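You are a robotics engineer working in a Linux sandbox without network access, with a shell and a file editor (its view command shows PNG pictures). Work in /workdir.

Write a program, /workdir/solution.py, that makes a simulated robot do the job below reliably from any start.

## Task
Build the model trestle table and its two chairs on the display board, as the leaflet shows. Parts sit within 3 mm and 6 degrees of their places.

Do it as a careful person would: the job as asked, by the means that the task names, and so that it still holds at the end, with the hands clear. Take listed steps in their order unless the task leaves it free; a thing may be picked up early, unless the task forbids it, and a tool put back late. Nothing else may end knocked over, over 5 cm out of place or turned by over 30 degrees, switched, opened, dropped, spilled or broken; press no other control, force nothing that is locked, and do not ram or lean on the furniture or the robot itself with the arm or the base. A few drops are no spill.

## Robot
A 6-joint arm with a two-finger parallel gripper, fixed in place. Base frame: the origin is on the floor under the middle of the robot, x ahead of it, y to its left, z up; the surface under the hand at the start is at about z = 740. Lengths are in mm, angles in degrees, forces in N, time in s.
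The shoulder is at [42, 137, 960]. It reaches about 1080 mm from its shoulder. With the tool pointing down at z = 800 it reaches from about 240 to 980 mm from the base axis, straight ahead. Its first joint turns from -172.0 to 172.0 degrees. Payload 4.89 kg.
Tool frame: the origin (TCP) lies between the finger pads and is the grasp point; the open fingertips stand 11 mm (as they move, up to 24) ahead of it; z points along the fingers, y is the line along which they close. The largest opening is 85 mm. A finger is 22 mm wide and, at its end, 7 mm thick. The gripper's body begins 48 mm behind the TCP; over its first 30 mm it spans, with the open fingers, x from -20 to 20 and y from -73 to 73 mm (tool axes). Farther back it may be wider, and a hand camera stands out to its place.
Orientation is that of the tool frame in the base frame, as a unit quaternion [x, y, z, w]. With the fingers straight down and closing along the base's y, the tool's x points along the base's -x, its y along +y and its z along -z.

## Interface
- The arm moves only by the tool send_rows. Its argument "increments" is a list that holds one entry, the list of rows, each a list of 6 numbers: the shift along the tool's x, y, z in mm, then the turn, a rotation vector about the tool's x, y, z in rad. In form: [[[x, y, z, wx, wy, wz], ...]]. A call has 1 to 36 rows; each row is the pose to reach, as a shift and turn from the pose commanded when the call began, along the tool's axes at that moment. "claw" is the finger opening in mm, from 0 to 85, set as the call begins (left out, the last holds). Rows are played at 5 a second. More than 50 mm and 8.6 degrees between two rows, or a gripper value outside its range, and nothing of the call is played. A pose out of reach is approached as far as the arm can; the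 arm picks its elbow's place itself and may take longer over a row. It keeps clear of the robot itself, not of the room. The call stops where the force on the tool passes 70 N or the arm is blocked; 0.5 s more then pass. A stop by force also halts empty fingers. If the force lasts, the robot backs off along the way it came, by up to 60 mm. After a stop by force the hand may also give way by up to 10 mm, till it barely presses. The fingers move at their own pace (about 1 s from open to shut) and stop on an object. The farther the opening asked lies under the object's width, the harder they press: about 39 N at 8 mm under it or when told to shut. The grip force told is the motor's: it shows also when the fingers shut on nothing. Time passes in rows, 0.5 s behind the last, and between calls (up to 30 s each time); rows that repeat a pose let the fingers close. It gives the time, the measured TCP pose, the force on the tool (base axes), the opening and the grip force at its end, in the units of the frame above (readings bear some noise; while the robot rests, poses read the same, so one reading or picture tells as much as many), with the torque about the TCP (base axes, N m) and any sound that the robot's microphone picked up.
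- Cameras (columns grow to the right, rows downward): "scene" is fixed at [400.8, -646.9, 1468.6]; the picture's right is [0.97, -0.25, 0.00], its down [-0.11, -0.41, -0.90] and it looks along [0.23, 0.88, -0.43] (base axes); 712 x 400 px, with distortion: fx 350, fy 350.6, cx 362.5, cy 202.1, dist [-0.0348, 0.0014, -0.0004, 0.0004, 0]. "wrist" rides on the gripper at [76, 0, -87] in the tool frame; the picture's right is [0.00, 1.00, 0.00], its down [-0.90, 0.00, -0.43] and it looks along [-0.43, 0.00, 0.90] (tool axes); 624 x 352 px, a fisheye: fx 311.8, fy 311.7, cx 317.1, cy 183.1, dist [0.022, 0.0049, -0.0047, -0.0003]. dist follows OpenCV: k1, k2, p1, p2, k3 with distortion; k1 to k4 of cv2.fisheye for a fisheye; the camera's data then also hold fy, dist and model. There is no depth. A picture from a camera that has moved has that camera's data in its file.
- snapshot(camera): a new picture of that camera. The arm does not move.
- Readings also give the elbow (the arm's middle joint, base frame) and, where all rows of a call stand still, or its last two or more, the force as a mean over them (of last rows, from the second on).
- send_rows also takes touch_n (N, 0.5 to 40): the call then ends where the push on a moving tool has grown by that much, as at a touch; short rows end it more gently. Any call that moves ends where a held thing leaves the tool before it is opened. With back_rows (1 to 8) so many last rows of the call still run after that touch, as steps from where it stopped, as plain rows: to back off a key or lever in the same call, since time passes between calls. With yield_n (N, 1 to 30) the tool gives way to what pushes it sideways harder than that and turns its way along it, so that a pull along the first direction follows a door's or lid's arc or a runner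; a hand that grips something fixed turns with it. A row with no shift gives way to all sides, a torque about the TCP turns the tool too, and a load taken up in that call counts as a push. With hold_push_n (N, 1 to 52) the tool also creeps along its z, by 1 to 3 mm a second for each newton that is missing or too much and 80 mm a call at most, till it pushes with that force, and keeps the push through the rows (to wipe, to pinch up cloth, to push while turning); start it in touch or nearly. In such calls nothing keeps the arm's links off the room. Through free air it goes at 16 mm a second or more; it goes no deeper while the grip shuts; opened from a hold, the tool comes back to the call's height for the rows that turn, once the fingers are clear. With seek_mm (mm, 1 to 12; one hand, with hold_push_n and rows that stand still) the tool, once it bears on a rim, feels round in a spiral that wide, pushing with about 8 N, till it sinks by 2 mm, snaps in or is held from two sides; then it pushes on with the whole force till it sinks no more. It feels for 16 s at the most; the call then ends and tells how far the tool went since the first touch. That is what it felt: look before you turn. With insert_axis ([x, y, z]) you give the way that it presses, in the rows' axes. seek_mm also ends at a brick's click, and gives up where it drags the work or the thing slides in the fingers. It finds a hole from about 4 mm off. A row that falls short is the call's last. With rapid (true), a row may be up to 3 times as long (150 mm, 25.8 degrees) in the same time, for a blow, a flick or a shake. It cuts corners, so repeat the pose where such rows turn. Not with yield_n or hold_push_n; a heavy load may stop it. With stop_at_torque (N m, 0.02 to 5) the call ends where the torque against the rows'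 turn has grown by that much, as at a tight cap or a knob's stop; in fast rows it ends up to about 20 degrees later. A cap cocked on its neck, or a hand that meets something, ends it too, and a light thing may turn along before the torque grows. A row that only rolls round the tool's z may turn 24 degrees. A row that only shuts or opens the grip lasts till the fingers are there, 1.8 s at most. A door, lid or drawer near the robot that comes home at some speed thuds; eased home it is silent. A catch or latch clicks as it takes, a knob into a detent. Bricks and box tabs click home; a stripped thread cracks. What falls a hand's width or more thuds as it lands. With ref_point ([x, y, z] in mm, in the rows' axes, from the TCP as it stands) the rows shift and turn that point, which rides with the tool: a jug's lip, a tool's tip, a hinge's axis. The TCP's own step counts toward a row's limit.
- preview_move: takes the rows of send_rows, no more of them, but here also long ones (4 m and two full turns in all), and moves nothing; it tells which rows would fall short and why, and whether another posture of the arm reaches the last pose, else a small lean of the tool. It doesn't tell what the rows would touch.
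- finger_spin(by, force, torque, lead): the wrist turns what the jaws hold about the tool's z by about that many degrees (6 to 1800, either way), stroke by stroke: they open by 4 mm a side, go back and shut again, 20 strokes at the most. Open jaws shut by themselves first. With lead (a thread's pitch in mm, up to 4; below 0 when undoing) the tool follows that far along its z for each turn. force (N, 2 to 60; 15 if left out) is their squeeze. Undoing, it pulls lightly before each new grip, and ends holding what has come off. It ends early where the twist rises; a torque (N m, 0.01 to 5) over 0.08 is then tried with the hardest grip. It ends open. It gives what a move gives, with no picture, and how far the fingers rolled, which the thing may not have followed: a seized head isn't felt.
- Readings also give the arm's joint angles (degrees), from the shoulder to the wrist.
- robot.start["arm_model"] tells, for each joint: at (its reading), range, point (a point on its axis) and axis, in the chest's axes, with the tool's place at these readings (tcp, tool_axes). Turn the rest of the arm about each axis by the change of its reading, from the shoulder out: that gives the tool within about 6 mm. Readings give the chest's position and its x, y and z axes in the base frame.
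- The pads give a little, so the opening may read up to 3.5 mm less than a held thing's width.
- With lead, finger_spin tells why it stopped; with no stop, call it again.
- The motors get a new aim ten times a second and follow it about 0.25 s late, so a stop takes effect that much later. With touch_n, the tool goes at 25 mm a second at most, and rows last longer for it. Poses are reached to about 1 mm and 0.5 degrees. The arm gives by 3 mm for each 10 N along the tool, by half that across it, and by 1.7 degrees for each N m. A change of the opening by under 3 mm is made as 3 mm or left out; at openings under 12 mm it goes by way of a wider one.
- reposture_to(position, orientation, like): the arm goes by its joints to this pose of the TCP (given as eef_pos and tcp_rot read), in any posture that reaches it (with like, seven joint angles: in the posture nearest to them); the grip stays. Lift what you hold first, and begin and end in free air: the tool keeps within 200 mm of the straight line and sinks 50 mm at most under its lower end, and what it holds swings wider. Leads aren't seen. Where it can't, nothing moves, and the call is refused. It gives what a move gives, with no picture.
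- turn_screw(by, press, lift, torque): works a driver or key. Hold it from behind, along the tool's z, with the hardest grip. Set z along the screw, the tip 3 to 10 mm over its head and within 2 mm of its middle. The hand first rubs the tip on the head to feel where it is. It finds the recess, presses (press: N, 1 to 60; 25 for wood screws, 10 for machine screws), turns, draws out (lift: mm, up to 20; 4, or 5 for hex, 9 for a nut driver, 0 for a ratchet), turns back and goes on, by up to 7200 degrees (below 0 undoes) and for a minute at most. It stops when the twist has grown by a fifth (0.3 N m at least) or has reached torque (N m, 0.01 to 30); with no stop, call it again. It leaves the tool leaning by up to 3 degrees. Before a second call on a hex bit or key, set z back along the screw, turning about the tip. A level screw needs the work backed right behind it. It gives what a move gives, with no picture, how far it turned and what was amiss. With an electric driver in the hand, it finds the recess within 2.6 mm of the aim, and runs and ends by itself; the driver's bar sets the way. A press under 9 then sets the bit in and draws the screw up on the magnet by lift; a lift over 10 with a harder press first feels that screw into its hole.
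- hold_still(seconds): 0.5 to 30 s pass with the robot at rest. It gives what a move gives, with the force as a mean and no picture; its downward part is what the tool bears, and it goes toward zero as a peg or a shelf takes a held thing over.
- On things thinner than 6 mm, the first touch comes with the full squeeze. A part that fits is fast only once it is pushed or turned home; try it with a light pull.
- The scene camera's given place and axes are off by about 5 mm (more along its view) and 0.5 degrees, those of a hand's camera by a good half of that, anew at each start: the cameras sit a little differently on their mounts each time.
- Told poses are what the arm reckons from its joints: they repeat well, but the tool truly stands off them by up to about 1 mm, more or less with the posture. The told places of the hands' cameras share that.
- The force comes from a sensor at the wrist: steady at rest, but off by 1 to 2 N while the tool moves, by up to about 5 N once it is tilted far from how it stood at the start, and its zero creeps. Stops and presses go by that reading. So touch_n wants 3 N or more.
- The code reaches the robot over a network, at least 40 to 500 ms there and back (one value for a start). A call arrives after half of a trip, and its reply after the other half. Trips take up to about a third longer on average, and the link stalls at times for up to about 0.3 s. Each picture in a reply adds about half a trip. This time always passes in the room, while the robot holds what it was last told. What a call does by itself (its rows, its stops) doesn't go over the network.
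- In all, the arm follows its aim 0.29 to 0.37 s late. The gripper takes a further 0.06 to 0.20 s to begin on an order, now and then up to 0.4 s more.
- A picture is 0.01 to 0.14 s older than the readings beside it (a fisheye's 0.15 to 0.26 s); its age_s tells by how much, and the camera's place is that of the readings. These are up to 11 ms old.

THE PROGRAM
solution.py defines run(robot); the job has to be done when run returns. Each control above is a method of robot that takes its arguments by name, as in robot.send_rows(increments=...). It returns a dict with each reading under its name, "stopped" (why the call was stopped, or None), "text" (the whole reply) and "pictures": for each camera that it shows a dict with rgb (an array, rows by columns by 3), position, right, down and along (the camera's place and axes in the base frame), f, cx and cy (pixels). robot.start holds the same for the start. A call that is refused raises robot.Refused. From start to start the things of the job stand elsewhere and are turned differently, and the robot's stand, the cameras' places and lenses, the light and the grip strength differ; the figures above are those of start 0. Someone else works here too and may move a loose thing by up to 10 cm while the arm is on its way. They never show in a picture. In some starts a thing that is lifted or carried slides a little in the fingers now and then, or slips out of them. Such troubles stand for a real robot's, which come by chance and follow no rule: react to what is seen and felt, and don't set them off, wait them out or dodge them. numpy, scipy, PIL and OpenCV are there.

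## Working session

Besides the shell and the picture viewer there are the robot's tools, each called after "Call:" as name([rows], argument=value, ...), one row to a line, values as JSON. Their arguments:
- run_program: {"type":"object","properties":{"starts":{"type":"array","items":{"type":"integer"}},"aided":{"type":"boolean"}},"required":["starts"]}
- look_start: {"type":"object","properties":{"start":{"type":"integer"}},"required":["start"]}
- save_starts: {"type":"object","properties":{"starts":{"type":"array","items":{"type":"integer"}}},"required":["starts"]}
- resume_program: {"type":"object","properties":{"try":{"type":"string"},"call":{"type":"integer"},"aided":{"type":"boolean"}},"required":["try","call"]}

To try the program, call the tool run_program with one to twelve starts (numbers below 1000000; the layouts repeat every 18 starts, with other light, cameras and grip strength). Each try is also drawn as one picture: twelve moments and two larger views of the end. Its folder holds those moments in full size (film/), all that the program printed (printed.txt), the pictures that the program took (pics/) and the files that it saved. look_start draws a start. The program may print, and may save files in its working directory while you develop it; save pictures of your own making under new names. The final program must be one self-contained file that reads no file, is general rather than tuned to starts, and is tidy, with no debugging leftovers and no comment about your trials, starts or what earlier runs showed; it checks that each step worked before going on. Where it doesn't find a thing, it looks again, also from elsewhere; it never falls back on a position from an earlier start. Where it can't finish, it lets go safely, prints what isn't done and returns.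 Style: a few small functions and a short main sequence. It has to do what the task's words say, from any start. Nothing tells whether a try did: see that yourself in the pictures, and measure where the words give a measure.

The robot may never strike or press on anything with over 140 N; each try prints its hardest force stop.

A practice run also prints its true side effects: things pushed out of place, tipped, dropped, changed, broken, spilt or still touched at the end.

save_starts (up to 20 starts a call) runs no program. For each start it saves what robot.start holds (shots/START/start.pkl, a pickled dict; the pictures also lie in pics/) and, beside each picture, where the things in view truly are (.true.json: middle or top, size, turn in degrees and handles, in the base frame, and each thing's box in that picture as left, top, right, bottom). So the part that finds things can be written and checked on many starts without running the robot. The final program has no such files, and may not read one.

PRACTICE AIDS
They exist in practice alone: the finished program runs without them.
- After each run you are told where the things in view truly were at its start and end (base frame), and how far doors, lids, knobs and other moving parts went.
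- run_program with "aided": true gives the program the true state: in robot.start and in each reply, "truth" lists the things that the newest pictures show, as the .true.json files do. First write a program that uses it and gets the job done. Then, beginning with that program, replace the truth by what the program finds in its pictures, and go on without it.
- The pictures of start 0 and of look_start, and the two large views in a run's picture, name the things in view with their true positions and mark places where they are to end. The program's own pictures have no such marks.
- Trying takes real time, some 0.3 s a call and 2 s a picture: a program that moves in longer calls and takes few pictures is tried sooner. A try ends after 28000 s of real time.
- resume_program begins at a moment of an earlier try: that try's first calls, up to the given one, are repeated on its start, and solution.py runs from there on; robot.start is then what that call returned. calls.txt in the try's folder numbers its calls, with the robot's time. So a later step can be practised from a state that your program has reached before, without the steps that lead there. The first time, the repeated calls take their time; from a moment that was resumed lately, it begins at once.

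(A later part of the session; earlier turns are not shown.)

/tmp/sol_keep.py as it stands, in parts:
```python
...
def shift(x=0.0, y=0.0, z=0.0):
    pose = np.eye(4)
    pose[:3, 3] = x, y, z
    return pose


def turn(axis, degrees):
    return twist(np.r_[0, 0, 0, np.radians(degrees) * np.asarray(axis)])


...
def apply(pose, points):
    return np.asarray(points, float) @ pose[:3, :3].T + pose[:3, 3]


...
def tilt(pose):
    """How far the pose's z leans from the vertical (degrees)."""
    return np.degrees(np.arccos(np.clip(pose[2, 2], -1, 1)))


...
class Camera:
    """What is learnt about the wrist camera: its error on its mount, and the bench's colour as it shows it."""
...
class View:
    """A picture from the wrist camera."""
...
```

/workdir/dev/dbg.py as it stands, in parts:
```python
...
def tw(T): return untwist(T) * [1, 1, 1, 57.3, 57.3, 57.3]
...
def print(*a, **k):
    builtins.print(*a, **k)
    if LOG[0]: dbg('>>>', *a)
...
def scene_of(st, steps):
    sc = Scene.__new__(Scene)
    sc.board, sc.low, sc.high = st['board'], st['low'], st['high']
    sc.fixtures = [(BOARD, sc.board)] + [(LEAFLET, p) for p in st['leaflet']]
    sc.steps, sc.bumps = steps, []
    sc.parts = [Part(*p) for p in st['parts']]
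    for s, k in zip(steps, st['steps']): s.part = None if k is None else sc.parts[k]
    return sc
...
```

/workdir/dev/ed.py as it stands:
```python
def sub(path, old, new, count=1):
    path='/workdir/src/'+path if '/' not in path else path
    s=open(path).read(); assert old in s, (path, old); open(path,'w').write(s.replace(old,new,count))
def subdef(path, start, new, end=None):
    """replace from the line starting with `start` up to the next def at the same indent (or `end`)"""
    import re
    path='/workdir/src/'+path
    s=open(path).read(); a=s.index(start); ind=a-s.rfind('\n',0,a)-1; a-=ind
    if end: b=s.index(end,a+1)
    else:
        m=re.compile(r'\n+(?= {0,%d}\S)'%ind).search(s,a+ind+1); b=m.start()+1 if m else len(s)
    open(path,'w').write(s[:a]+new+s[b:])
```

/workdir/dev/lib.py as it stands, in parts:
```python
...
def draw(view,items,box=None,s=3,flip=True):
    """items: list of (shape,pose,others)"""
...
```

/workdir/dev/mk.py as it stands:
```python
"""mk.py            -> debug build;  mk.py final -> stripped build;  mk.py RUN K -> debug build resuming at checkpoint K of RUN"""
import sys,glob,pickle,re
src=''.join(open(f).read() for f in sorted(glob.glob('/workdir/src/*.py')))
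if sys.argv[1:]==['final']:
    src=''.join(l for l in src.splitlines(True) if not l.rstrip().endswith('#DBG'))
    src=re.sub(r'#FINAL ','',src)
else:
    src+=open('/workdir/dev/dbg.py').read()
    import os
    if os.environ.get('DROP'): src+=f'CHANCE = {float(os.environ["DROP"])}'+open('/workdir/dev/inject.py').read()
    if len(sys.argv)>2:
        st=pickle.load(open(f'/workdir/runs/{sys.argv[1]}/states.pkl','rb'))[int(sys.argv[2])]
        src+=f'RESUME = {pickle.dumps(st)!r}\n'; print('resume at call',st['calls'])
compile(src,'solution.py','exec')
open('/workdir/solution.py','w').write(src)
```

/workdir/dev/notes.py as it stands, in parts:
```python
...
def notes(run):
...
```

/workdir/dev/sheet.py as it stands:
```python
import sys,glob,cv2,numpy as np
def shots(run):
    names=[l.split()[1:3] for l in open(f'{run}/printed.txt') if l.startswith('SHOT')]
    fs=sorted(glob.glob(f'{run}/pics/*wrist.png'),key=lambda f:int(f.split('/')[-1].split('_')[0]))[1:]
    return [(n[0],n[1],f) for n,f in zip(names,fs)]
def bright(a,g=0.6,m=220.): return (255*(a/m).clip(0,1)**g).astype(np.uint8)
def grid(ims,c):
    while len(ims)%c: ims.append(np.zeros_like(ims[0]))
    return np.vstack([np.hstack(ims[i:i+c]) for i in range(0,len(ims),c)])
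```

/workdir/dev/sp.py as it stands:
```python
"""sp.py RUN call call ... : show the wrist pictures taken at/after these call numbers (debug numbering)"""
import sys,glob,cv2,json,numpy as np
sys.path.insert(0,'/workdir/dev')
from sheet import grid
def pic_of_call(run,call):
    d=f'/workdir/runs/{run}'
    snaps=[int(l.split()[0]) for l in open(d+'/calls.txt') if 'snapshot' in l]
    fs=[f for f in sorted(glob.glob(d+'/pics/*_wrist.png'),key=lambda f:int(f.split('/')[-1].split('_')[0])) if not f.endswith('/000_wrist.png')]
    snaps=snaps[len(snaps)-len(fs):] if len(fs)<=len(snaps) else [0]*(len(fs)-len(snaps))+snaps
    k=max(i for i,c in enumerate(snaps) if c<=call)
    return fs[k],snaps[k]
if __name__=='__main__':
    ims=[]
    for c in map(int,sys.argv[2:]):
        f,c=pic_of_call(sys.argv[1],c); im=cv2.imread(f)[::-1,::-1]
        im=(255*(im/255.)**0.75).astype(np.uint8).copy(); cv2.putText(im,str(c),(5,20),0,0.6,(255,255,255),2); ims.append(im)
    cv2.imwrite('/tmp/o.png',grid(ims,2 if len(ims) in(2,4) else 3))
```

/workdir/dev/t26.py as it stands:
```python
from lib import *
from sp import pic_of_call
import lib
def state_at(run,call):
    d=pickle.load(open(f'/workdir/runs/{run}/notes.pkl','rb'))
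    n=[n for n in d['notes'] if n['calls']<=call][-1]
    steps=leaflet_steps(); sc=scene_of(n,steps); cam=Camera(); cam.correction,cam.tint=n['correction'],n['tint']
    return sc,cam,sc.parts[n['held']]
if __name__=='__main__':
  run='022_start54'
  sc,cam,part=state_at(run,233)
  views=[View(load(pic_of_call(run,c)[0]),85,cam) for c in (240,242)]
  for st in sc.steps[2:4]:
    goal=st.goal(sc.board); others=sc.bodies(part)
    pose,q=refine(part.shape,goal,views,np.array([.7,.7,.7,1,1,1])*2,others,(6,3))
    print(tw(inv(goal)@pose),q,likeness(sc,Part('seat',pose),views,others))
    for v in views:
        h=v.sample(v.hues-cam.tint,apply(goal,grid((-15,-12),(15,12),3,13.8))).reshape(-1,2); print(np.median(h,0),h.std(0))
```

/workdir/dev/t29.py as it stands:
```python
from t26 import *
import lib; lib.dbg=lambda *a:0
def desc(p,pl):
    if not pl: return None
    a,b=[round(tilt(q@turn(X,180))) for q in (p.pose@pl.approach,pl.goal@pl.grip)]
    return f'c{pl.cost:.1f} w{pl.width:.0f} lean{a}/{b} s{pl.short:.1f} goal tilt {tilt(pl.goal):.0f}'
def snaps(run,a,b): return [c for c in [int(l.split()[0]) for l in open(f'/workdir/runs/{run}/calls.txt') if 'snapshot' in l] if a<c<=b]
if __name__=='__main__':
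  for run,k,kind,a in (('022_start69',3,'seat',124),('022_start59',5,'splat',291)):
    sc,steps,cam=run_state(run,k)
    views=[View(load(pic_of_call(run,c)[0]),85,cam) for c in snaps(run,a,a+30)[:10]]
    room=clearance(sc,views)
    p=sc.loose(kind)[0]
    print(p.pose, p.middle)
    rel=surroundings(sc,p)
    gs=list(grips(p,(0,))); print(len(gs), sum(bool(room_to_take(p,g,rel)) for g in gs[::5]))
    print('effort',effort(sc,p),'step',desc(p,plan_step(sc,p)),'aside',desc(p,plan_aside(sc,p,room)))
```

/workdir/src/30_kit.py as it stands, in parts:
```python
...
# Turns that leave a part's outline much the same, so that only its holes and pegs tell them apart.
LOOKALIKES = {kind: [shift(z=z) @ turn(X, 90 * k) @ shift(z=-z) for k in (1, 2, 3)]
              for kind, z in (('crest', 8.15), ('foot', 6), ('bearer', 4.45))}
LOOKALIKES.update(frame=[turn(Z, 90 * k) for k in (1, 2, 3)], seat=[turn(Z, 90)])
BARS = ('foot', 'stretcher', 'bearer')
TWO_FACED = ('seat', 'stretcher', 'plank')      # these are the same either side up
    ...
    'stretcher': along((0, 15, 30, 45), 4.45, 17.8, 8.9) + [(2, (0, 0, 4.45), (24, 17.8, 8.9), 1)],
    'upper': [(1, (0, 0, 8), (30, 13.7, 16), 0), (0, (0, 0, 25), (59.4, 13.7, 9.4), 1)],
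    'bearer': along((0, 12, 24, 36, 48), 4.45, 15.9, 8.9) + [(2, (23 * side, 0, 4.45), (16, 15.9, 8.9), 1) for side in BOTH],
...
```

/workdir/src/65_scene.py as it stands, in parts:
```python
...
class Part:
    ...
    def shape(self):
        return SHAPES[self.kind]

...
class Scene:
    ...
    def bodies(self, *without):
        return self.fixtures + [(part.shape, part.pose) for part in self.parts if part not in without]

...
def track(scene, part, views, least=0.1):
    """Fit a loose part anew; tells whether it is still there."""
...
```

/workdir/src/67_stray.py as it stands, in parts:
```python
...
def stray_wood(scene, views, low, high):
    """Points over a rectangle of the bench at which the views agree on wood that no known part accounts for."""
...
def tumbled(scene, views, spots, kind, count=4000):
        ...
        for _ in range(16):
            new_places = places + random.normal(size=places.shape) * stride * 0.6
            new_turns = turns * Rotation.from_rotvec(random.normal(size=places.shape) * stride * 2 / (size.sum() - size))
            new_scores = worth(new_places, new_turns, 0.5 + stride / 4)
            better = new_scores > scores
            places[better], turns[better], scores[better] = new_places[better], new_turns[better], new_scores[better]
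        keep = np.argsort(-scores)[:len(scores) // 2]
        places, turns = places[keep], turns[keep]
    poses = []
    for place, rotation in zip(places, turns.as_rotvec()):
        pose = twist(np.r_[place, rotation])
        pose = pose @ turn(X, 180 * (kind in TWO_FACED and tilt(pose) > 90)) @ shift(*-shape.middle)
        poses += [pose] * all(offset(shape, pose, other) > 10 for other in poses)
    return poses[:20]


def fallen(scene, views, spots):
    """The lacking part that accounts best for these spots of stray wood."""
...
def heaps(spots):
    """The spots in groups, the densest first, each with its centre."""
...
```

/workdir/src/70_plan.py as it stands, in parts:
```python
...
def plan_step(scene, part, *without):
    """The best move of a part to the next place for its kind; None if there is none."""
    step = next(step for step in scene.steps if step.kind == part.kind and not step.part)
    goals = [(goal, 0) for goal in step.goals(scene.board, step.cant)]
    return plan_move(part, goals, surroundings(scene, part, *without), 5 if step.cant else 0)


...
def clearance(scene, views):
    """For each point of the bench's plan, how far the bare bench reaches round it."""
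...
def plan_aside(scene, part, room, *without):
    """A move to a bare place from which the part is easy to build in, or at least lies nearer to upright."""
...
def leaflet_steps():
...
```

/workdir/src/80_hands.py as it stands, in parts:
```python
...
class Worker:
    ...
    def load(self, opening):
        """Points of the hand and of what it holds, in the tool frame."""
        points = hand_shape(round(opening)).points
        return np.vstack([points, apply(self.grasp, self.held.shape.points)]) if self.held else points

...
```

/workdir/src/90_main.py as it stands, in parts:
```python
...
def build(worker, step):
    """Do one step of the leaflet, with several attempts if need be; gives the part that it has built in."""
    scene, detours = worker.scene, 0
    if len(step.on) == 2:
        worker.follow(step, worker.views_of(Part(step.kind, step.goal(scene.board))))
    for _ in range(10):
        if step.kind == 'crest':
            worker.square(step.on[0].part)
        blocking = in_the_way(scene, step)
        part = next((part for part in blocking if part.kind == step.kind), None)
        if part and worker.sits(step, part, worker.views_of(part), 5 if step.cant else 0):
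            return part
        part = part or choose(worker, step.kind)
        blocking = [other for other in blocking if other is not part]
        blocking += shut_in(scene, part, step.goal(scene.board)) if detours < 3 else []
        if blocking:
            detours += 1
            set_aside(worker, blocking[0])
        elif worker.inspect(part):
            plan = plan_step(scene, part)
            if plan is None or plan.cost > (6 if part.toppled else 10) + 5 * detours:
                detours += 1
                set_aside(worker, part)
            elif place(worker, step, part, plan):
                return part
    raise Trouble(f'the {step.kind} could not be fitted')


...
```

```bash
cd /workdir && grep -Ev "\] (fix|under|down) " runs/023_start54/log.txt | cut -c1-150 | tail -22;  grep -Ev "\] (fix|under) " runs/023_start64/log.txt | cut -c1-150 | tail -52
```

```text
[60] plan frame [   0.      0.     66.78  127.29 -127.29    0.  ] 55.4 69.4 2.19 0.0
[63] pregrasp [-0.17  0.08 -0.03  0.03 -0.    0.07] 0.57
[65] grip 55.4 55.9 24.6 [-0.2  0.5  0.3]
[67] INJECT at [764.57 -11.28 876.42]
[69] set down [ 33.38 -78.   -70.34   0.16  -0.11 -30.87] dropped lost
[71] >>> the frame has slipped from the fingers
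[80] stray [845.62 -69.61 752.44] 542 frame [866.07 -83.81 766.1 ] 86.26 0.29 False
[105] >>> the frame is not where it was seen
[113] stray [846.26 -70.25 756.44] 966 frame [867.02 -83.62 758.6 ] 87.14 0.25 False
[138] stray [845.29 -69.28 748.44] 492 frame [865.02 -82.68 767.37] 90.28 0.27 False
[142] stray [365.86 240.33 777.42] 13 frame [330.76 197.13 787.45] 90.49 0.05 False
[146] stray [300.13 306.02 817.59] 15 frame [255.7  289.24 768.42] 78.57 0.05 False
[171] >>> the frame is not where it was seen
[179] stray [848.78 -68.53 756.44] 946 frame [866.88 -83.75 758.55] 87.34 0.24 False
[204] >>> the frame is not where it was seen
[212] stray [846.23 -70.22 756.44] 957 frame [867.04 -83.91 758.09] 86.64 0.25 False
[237] stray [845.29 -69.28 748.44] 499 frame [866.6  -83.7  764.83] 86.88 0.27 False
[241] stray [334.08 272.08 821.5 ] 41 frame [289.81 257.38 775.11] 75.35 0.08 False
[245] stray [395.61 210.56 825.35] 15 frame [372.85 147.2  810.6 ] 127.68 0.06 False
[270] stray [845.29 -69.28 748.44] 495 frame [865.99 -83.72 766.75] 86.34 0.29 False
[291] >>> stopped: no frame was found
[292] >>> not built in: frame, seat, seat, splat, splat, crest, crest, foot, foot, lower, lower, stretcher, upper, upper, bearer, bearer, plank, plank
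[791] inspect upper [ 0.14  0.   -0.08 -0.   -0.33 -0.  ] 0.49 z 6.85 tilt 90.0
[791] aside upper [  0.   -21.72  18.   -69.29  69.29  69.29] 81.1 19.65 to [ 320.6  -201.28    6.85] 89.99
[794] pregrasp [-0.25 -0.    0.02  0.    0.28 -0.  ] 0.34
[795] down [-0.11 -0.61  0.43 -0.    0.16  0.25] [ 0.   0.2 -0.3] None
[796] STOP stopped in row 1: the held thing left the tool; the commanded pose is now the measured one
[796] grip 59.4 49.7 0.0 [0.5 0.1 0.9]
[796] >>> the upper was not gripped as planned
[807] settle 2.65 85.44 -0.42
[807] inspect upper [ 0.17 -3.1  -0.25 -3.03 -0.93  0.8 ] 0.47 z 6.85 tilt 90.0
[832] settle 2.41 86.46 -0.54
[832] inspect upper [ 0.11 -0.    0.3  -0.   -0.08  0.  ] 0.48 z 6.85 tilt 90.0
[832] aside upper [  0.   -21.72  18.   -69.29  69.29  69.29] 81.1 19.65 to [ 320.6  -201.28    6.85] 89.99
[835] pregrasp [-0.22  0.   -0.01  0.    0.13 -0.  ] 0.33
[836] down [ 0.32 -0.    0.38  0.08  0.08 -0.04] [-0.1  0.3  0.3] None
[837] STOP stopped in row 1: the held thing left the tool; the commanded pose is now the measured one
[837] grip 59.4 43.6 0.6 [-0.8 -0.1  2.2]
[837] >>> the upper was not gripped as planned
[848] settle 2.89 84.35 -0.91
[848] inspect upper [ 0.07 -2.47  0.24 -2.8  -0.51  0.46] 0.46 z 6.85 tilt 90.0
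[873] settle 2.53 87.45 0.29
[873] inspect upper [-0.16 -0.    0.05  0.    0.2  -0.  ] 0.45 z 6.85 tilt 90.0
[873] aside upper [  0.   -19.89  14.38 -61.86  61.86  73.73] 81.1 20.76 to [ 320.6  -201.28    6.85] 89.99
[876] pregrasp [ 0.03 -0.   -0.05  0.   -0.11 -0.  ] 0.32
[877] down [ 0.47 -0.52 -0.03  0.05  0.02 -0.15] [ 0.1  0.3 -0.6] None
[878] grip 59.4 59.1 22.8 [ 0.2 -0.4  4.9]
[881] set down [ 0.07 -0.22 -0.44  0.06 -0.07  0.33] stopped in row 12: the force on the tool changed by as much  
[888] settle 3.74 88.22 2.56
[888] inspect upper [-1.06  0.09  1.16 -0.08  0.08 -0.06] 0.33 z 6.85 tilt 90.0
[888] plan upper [   0.    -14.71   33.8  -107.29  107.29   33.83] 59.4 73.4 10.57 0.0
[891] pregrasp [ 0.21 -0.01 -1.32  0.    0.22  0.  ] 0.32
[892] down [-0.56 -0.28 -0.29 -0.23  0.26  0.22] [ 0.9  0.7 -0.1] None
[893] grip 59.4 59.1 21.9 [1.5 1.1 0.1]
[896] held [-0.15  0.45 -0.01 -0.07 -0.11 -0.11] 0.42 loose [ 0.04 -0.19 -0.64] 0.43
[898] held [ 0.09 -0.05 -0.    0.09  0.02 -0.13] 0.35 loose [ 0.11  0.03 -0.28] 0.35
[899] insert err [ -7.91  -0.42 -12.22  -0.3   -0.34  -0.01] [ 0.9  0.8 -0.8] [-0.01, 0.2, 0.09] row 7: the force on the tool  None
[901] held [ 0.    0.02 -0.    0.03 -0.01 -0.07] 0.36 loose [ 0.1   0.14 -0.13] 0.32
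[902] insert err [ -8.47   0.56 -11.56  -0.01  -0.29   0.24] [ 0.6  0.9 -1.4] [-0.03, 0.19, 0.09] row 7: the force on the tool  None
[904] held [-0.02 -0.   -0.    0.05  0.03 -0.11] 0.36 loose [ 0.07 -0.03 -0.25] 0.33
[905] insert err [ -8.1   -0.46 -12.     0.11   0.24   0.07] [ 1.4  1.3 -1.3] [-0.05, 0.3, 0.15] row 7: the force on the tool  None
[907] held [-0.04  0.01 -0.01  0.   -0.03  0.01] 0.35 loose [ 0.08 -0.09 -0.36] 0.32
[908] insert err [ -8.04  -0.24 -12.05   0.16  -0.32   0.12] [ 1.3  1.2 -1.1] [-0.06, 0.25, 0.14] row 7: the force on the tool  None
[910] held [ 0.01 -0.   -0.   -0.02 -0.02 -0.01] 0.35 loose [ 0.04 -0.04 -0.42] 0.33
[911] insert err [ -7.86   0.25 -11.82  -0.31   0.18  -0.33] [ 0.9  0.9 -1.2] [0.01, 0.22, 0.09] row 7: the force on the tool  None
[913] held [ 0.    0.02 -0.    0.01 -0.    0.  ] 0.35 loose [ 0.06 -0.05 -0.4 ] 0.34
[914] insert err [ -8.14  -0.43 -12.11   0.05   0.36   0.11] [ 1.   1.2 -0.9] [-0.07, 0.23, 0.11] row 7: the force on the tool  None
[916] held [-0.01  0.02 -0.01 -0.02 -0.01  0.02] 0.36 loose [ 0.06 -0.09 -0.36] 0.32
[917] insert err [ -8.44   0.36 -11.57  -0.24  -0.36  -0.22] [ 0.9  1.1 -0.6] [-0.06, 0.2, 0.11] row 7: the force on the tool  None
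[919] held [ 0.02 -0.02 -0.   -0.03  0.01  0.02] 0.34 loose [ 0.09  0.02 -0.29] 0.3
[920] insert err [ -8.16   0.22 -11.35   0.04   0.2    0.04] [ 1.1  1.  -1.3] [-0.03, 0.22, 0.11] row 7: the force on the tool  None
[922] set down [-0.18  0.75 -0.54 -0.26 -0.14  0.22] stopped in row 12: the force on the tool changed by as much  
[924] >>> stopped: the upper could not be fitted
[925] >>> not built in: upper, bearer, bearer, plank, plank, plank
```

```bash
cd /workdir && grep -Ev "\] (fix|down) " runs/023_start61/log.txt | cut -c1-150 | sed -n '/\[388\] settle/,/\[520\]/p' | head -50; python dev/sp.py 023_start54 78 80 && cp /tmp/o.png /tmp/o1.png && python dev/sp.py 023_start64 830 832 && cp /tmp/o.png /tmp/o2.png && python dev/sp.py 023_start64 886 888 && python -c "
import cv2,numpy as np
cv2.imwrite('/tmp/o.png',np.vstack([cv2.imread('/tmp/o1.png'),cv2.imread('/tmp/o2.png'),cv2.imread('/tmp/o.png')]))"
```

```text
[388] settle 1.02 88.94 -0.16
[388] inspect frame [-0.18  2.2   1.19  0.34  0.39 -0.12] 0.53 z 26.7 tilt 90.0
[388] plan frame [  0.    -2.13  53.39 -97.53  97.53  45.48] 55.4 69.4 7.46 0.0
[391] pregrasp [-0.05  0.05  0.92  0.04  0.11  0.  ] 0.47
[393] grip 55.4 56.0 39.9 [ 0.9 -1.7  2.7]
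[396] held [-0.61  0.26  0.04  0.38 -1.52  0.11] 0.6 loose [-0.89  0.04 -1.57] 0.59
[398] held [-0.07 -0.    0.02  0.   -0.1   0.02] 0.6 loose [-0.66  0.85 -0.46] 0.55
[399] insert err [-0.02 -0.32 -0.62 -0.01 -0.2  -0.08] [ 0.1 -0.3 -0.8] [0.17, -0.02, 0.05] row 11: the force on the tool None
[400] held [ 0.02  0.05 -0.   -0.01 -0.02 -0.05] 0.6 loose [-0.37  1.25  0.44] 0.58
[400] in? 0.84
[403] verify [ 0.14 -0.86 -0.19  0.02  0.22  0.32] 0.56 offset 1.15 home 0.52 0.32
[403] === step 2 cpu 214
[408] settle 1.22 1.31 -1.15
[408] inspect seat [-0.21 -0.01  0.72  0.8   0.19 -0.  ] 0.61 z -0.0 tilt 0.0
[408] plan seat [  0.     0.    28.61   0.   180.01   0.  ] 35 49.0 1.87 0.0
[411] pregrasp [ 0.26 -0.05 -0.03  0.    0.    0.05] 0.75
[413] grip 35 34.9 34.4 [0.7 0.4 0.4]
[416] held [ 0.84  0.48  0.02 -0.06  0.03  0.18] 0.16 loose [-0.1   4.11 -2.14] 0.81
[416] SLID [-0.1   0.02  4.11  0.01 -2.14 -0.01] 0.16 0.81
[416] under frame [-0.01  0.24  0.   -0.    0.   -0.05] 0.61 tilt 0.01
[418] held [ 0.14 -0.12 -0.01  0.02 -0.22 -0.04] 0.82 loose [-0.12  4.08 -2.05] 0.81
[418] under frame [ 0.03  0.    0.   -0.    0.   -0.02] 0.57 tilt 0.01
[419] insert err [0.11 0.04 0.   0.02 0.13 0.12] [0.6 0.3 0.7] [-0.05, 0.09, 0.04] row 10: the force on the tool None
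[420] held [ 0.04 -0.09 -0.   -0.02 -0.1   0.02] 0.8 loose [0.84 1.8  0.97] 0.8
[420] under frame [-0.22  0.12  0.   -0.   -0.01 -0.05] 0.61 tilt 0.01
[420] in? 0.16
[423] under frame [ 0.24 -0.02  0.01  0.    0.   -0.04] 0.78 tilt 0.01
[423] verify [-0.16 -0.04 -0.2  -0.   -0.03 -0.04] 0.64 offset 0.28 home 0.62 0.07
[423] === step 3 cpu 217
[428] settle 0.31 0.63 -0.25
[428] inspect seat [-0.49  0.16  0.7   0.32  0.    0.2 ] 0.64 z -0.0 tilt 0.0
[428] plan seat [ -8.43   0.    30.15   0.   160.01   0.  ] 35 49.0 5.22 0.0
[431] pregrasp [ 0.08  0.37 -0.02 -0.    0.01 -0.65] 0.6
[433] grip 35 34.9 33.0 [ 0.4  1.  -0.9]
[436] held [ 0.01  0.33  0.01 -0.18  0.14  0.04] 0.58 loose [-0.01  0.34 -0.37] 0.56
[436] under frame [-0.05 -0.42  0.    0.01  0.    0.15] 0.44 tilt 0.01
[438] held [ 0.01  0.03  0.   -0.25  0.07 -0.06] 0.59 loose [ 0.05  1.07 -1.43] 0.55
[438] under frame [ 0.09 -0.07  0.01  0.    0.01  0.07] 0.42 tilt 0.02
[439] insert err [-0.88 -0.24 -3.19  0.37 -0.19  0.14] [0.8 1.7 0.3] [-0.23, 0.07, -0.05] row 8: the force on the tool  None
[441] held [-0.08 -0.07  0.   -0.2   0.04 -0.03] 0.6 loose [ 0.04  0.34 -0.41] 0.55
[441] under frame [ 0.1   0.04  0.01  0.    0.01 -0.05] 0.41 tilt 0.02
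[442] insert err [-1.43  0.45 -2.71  0.22  0.07  0.06] [0.6 1.8 0.1] [-0.25, 0.05, -0.05] row 8: the force on the tool  None
[444] held [-0.05 -0.06  0.   -0.23  0.06 -0.02] 0.58 loose [ 0.05  1.04 -1.3 ] 0.51
[444] under frame [-0.08 -0.04  0.    0.   -0.   -0.  ] 0.42 tilt 0.03
[445] insert err [-1.24 -0.15 -3.02 -0.41 -0.12 -0.29] [0.7 1.4 0.3] [-0.19, 0.05, -0.03] row 8: the force on the tool  None
[447] held [-0.09 -0.11  0.   -0.19  0.04 -0.05] 0.6 loose [ 0.02  0.28 -0.36] 0.52
[447] under frame [ 0.01  0.02  0.01  0.    0.   -0.11] 0.41 tilt 0.03
[448] insert err [-1.05  0.12 -3.06 -0.08  0.22 -0.17] [0.5 1.5 0. ] [-0.19, 0.05, -0.03] row 8: the force on the tool  None
[450] held [-0.07 -0.08  0.   -0.2   0.05 -0.06] 0.61 loose [ 0.03  0.28 -0.43] 0.51
[450] under frame [-0.11  0.01  0.01 -0.    0.    0.03] 0.42 tilt 0.03
```

View /tmp/o.png

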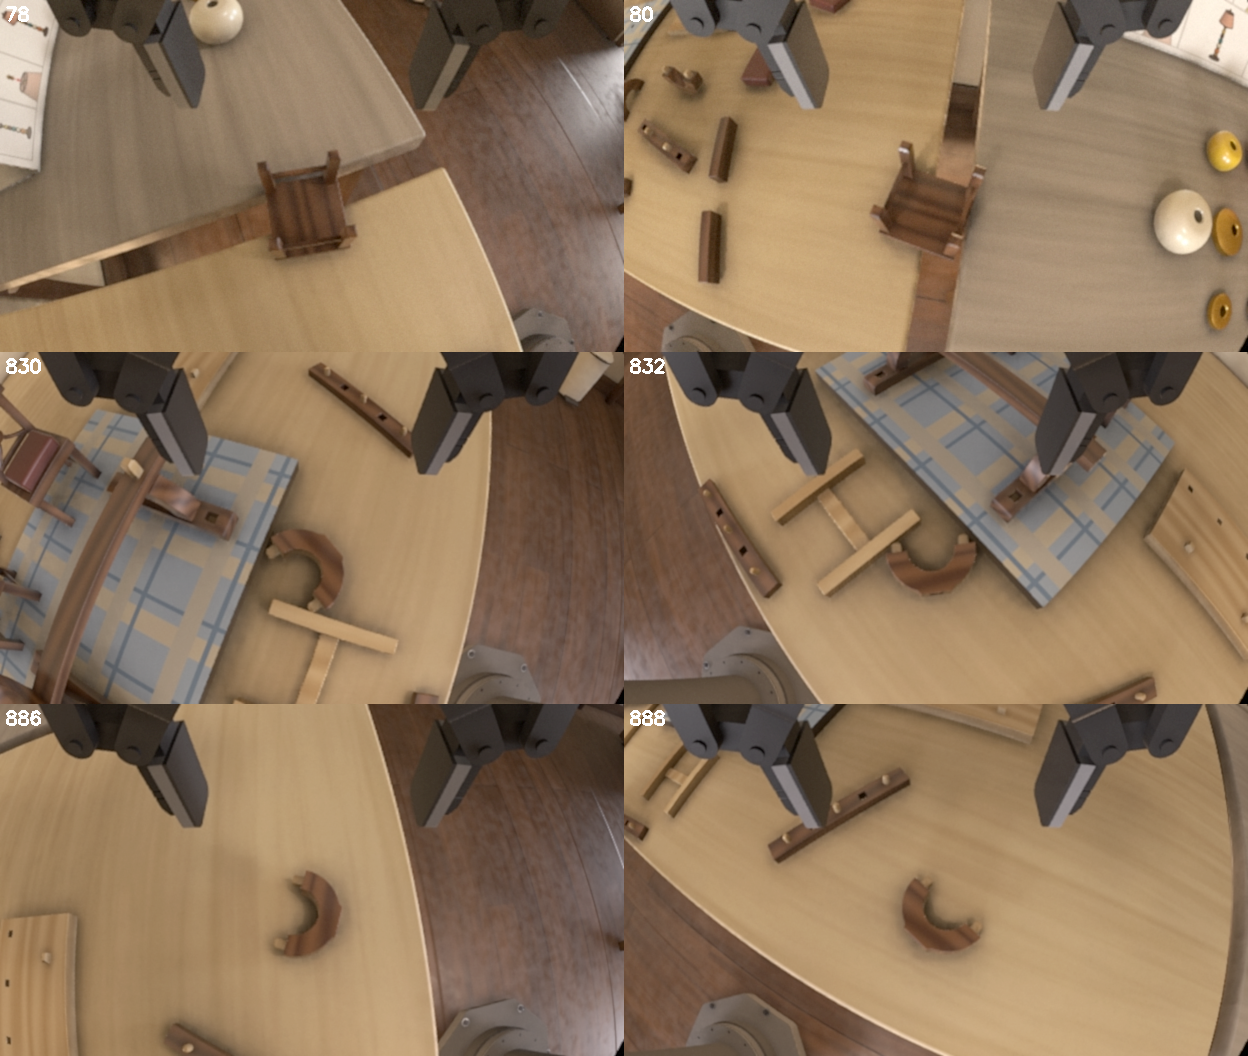

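```bash
cd /workdir/dev && cat > t30.py <<'E'
from t26 import *
run='023_start64'
d=pickle.load(open(f'/workdir/runs/{run}/notes.pkl','rb'))
ims=[]
ns=[n for n in d['notes'] if 890<=n['calls']<=905]
for n in ns:
    steps=leaflet_steps(); sc=scene_of(n,steps); cam=Camera(); cam.correction,cam.tint=n['correction'],n['tint']; p=sc.parts[n['held']]
    if n['tag']=='ref':
        pose0=p.pose
        for c in (886,888,891):
            v=View(load(pic_of_call(run,c)[0]),85,cam); ims.append(draw(v,[(p.shape,pose0,[])],(130,100),3))
    else:
        v=View(load(pic_of_call(run,n['calls'])[0]),n['width'],cam); v.fix=n['fix']
        ims.append(draw(v,[(p.shape,p.pose,sc.bodies(p))],(260,200),1.5))
cv2.imwrite('/tmp/o.png',tile(ims[:6],3))
print([ (t['name'],t.get('middle'),t.get('turn')) for t in d['truth'].get(888,[]) if 'upper' in t['name']], pose0, apply(pose0,p.shape.middle))
E
python t30.py
```

```text
[('upper arch', None, None), ('upper arch', None, None)] [[  0.25   0.     0.97 661.02]
 [ -0.97   0.     0.25 110.52]
 [ -0.    -1.     0.   746.86]
 [  0.     0.     0.     1.  ]] [679.24 115.18 746.86]
```

View /tmp/o.png

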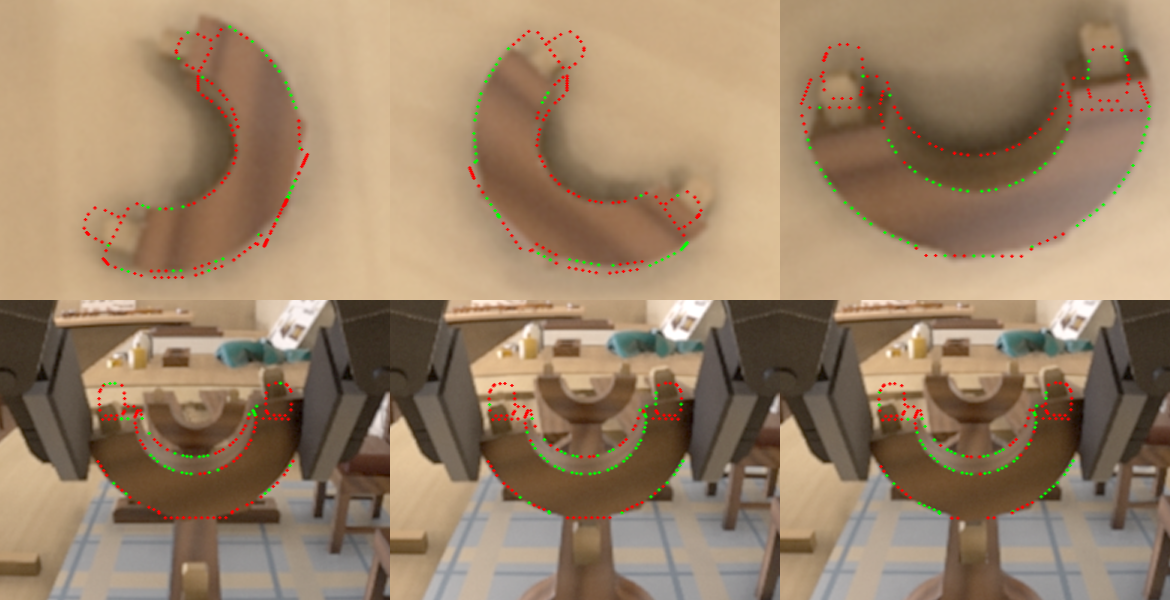

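```bash
cd /workdir/dev && cat > /tmp/e.py <<'E'
import sys; sys.path.insert(0,'/workdir/dev')
from ed import *
sub('30_kit.py',"""LOOKALIKES = {kind: [shift(z=z) @ turn(X, 90 * k) @ shift(z=-z) for k in (1, 2, 3)]
              for kind, z in (('crest', 8.15), ('foot', 6), ('bearer', 4.45))}
LOOKALIKES.update(frame=[turn(Z, 90 * k) for k in (1, 2, 3)], seat=[turn(Z, 90)])
""","""LOOKALIKES = {kind: [shift(z=z) @ turn(axis, angle) @ shift(z=-z) for angle in angles] for kind, axis, z, angles in (
    ('frame', Z, 0, (90, 180, 270)), ('seat', Z, 0, (90,)), ('crest', X, 8.15, (90, 180, 270)),
    ('foot', X, 6, (90, 180, 270)), ('bearer', X, 4.45, (90, 180, 270)), ('upper', Y, 29.7, (-12, 12)))}
""")
sub('30_kit.py',"(0, (0, 0, 25), (59.4, 13.7, 9.4), 1)],","(0, (0, 0, 25), (59.4, 13.7, 9.4), 1), (2, (0, 0, 8.9), (20, 13.7, 17.8), 2)],")
sub('67_stray.py',"""    poses = []
    for place, rotation in zip(places, turns.as_rotvec()):
""","""    starts, poses = list(zip(places, turns.as_rotvec())), []
    if kind == 'frame':     # its outline is nearly a cube's
        starts[:0] = [(places[0], rotation) for rotation in (turns[0] * Rotation.create_group('O')).as_rotvec()]
    for place, rotation in starts:
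""")
sub('67_stray.py',"    return poses[:20]","    return poses[:44 if kind == 'frame' else 20]")
sub('90_main.py',"    for _ in range(10):\n        if step.kind == 'crest'","    for _ in range(15):\n        if step.kind == 'crest'")
sub('90_main.py',"""            plan = plan_step(scene, part)
            if plan is None or plan.cost > (6 if part.toppled else 10) + 5 * detours:""","""            plan = plan_step(scene, part)
            unsure = part.toppled and part.kind == 'frame'      # only from above does its back show for certain
            if plan is None or unsure or plan.cost > (6 if part.toppled else 10) + 5 * detours:""")
E
python /tmp/e.py; cat > t31.py <<'E'
from t29 import *
import lib
run='023_start64'
sc,cam,p=state_at(run,893)
views=[View(load(pic_of_call(run,c)[0]),85,cam) for c in (886,888)]
a=p.pose; print(track(sc,p,views),tw(inv(a)@p.pose),p.score)
ims=[draw(v,[(p.shape,p.pose,[])],(130,100),3) for v in views]
sc,cam,p=state_at(run,796); room=clearance(sc,[View(load(pic_of_call(run,c)[0]),85,cam) for c in snaps(run,807,828)])
views=[View(load(pic_of_call(run,c)[0]),85,cam) for c in (830,832)]
a=p.pose; print(track(sc,p,views),tw(inv(a)@p.pose),p.score, desc(p,plan_aside(sc,p,room)))
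ims+=[draw(views[0],[(p.shape,p.pose,[])],(130,100),3)]
run='023_start54'
sc,cam,p=state_at(run,66); sc.parts.remove(p)
far=[View(load(pic_of_call(run,c)[0]),85,cam) for c in (74,76)]; near=[View(load(pic_of_call(run,c)[0]),85,cam) for c in (78,80)]
centre,spots=next(heaps(stray_wood(sc,far,sc.low,sc.high)))
t=time.time(); p=fallen(sc,near+far,spots); print(p.kind,p.middle,tilt(p.pose),p.score,track(sc,p,near,0.25),p.score,time.time()-t)
ims+=[draw(v,[(p.shape,p.pose,[])],(195,150),2) for v in near]
cv2.imwrite('/tmp/o.png',tile(ims,3))
E
python t31.py
```

```text
True [  6.72   0.01   0.7   -0.   -12.32  -0.  ] 0.5017652032285825
True [ 0.29  0.    0.02 -0.   -0.42  0.  ] 0.47345470359524805 c13.7 w18 lean0/0 s0.0 goal tilt 90
frame [864.49 -81.98 767.43] 179.4841172777827 0.5613676644033386 True 0.5098280554114861 7.915191650390625
```

View /tmp/o.png

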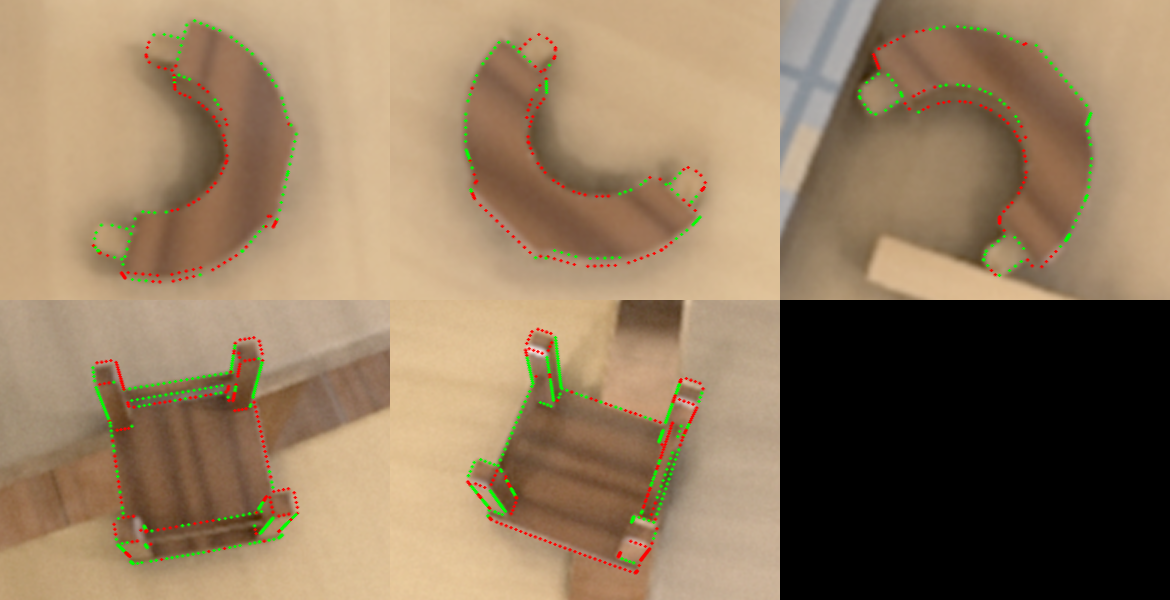

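```bash
cd /workdir/dev && cat > /tmp/e.py <<'E'
import sys; sys.path.insert(0,'/workdir/dev')
from ed import *
sub('90_main.py',"""            unsure = part.toppled and part.kind == 'frame'      # only from above does its back show for certain
            if plan is None or unsure or plan.cost""","""            if plan is None or plan.cost""")
sub('70_plan.py',"""    goals = [(goal, 0) for goal in step.goals(scene.board, step.cant)]
""","""    unsure = part.kind == 'frame' and part.toppled      # only from above can its back be told from its front
    goals = [(goal, 15 * unsure) for goal in step.goals(scene.board, step.cant)]
""")
E
python /tmp/e.py; cd ..; DROP=0.2 python dev/mk.py
```

```text
(no output)
```

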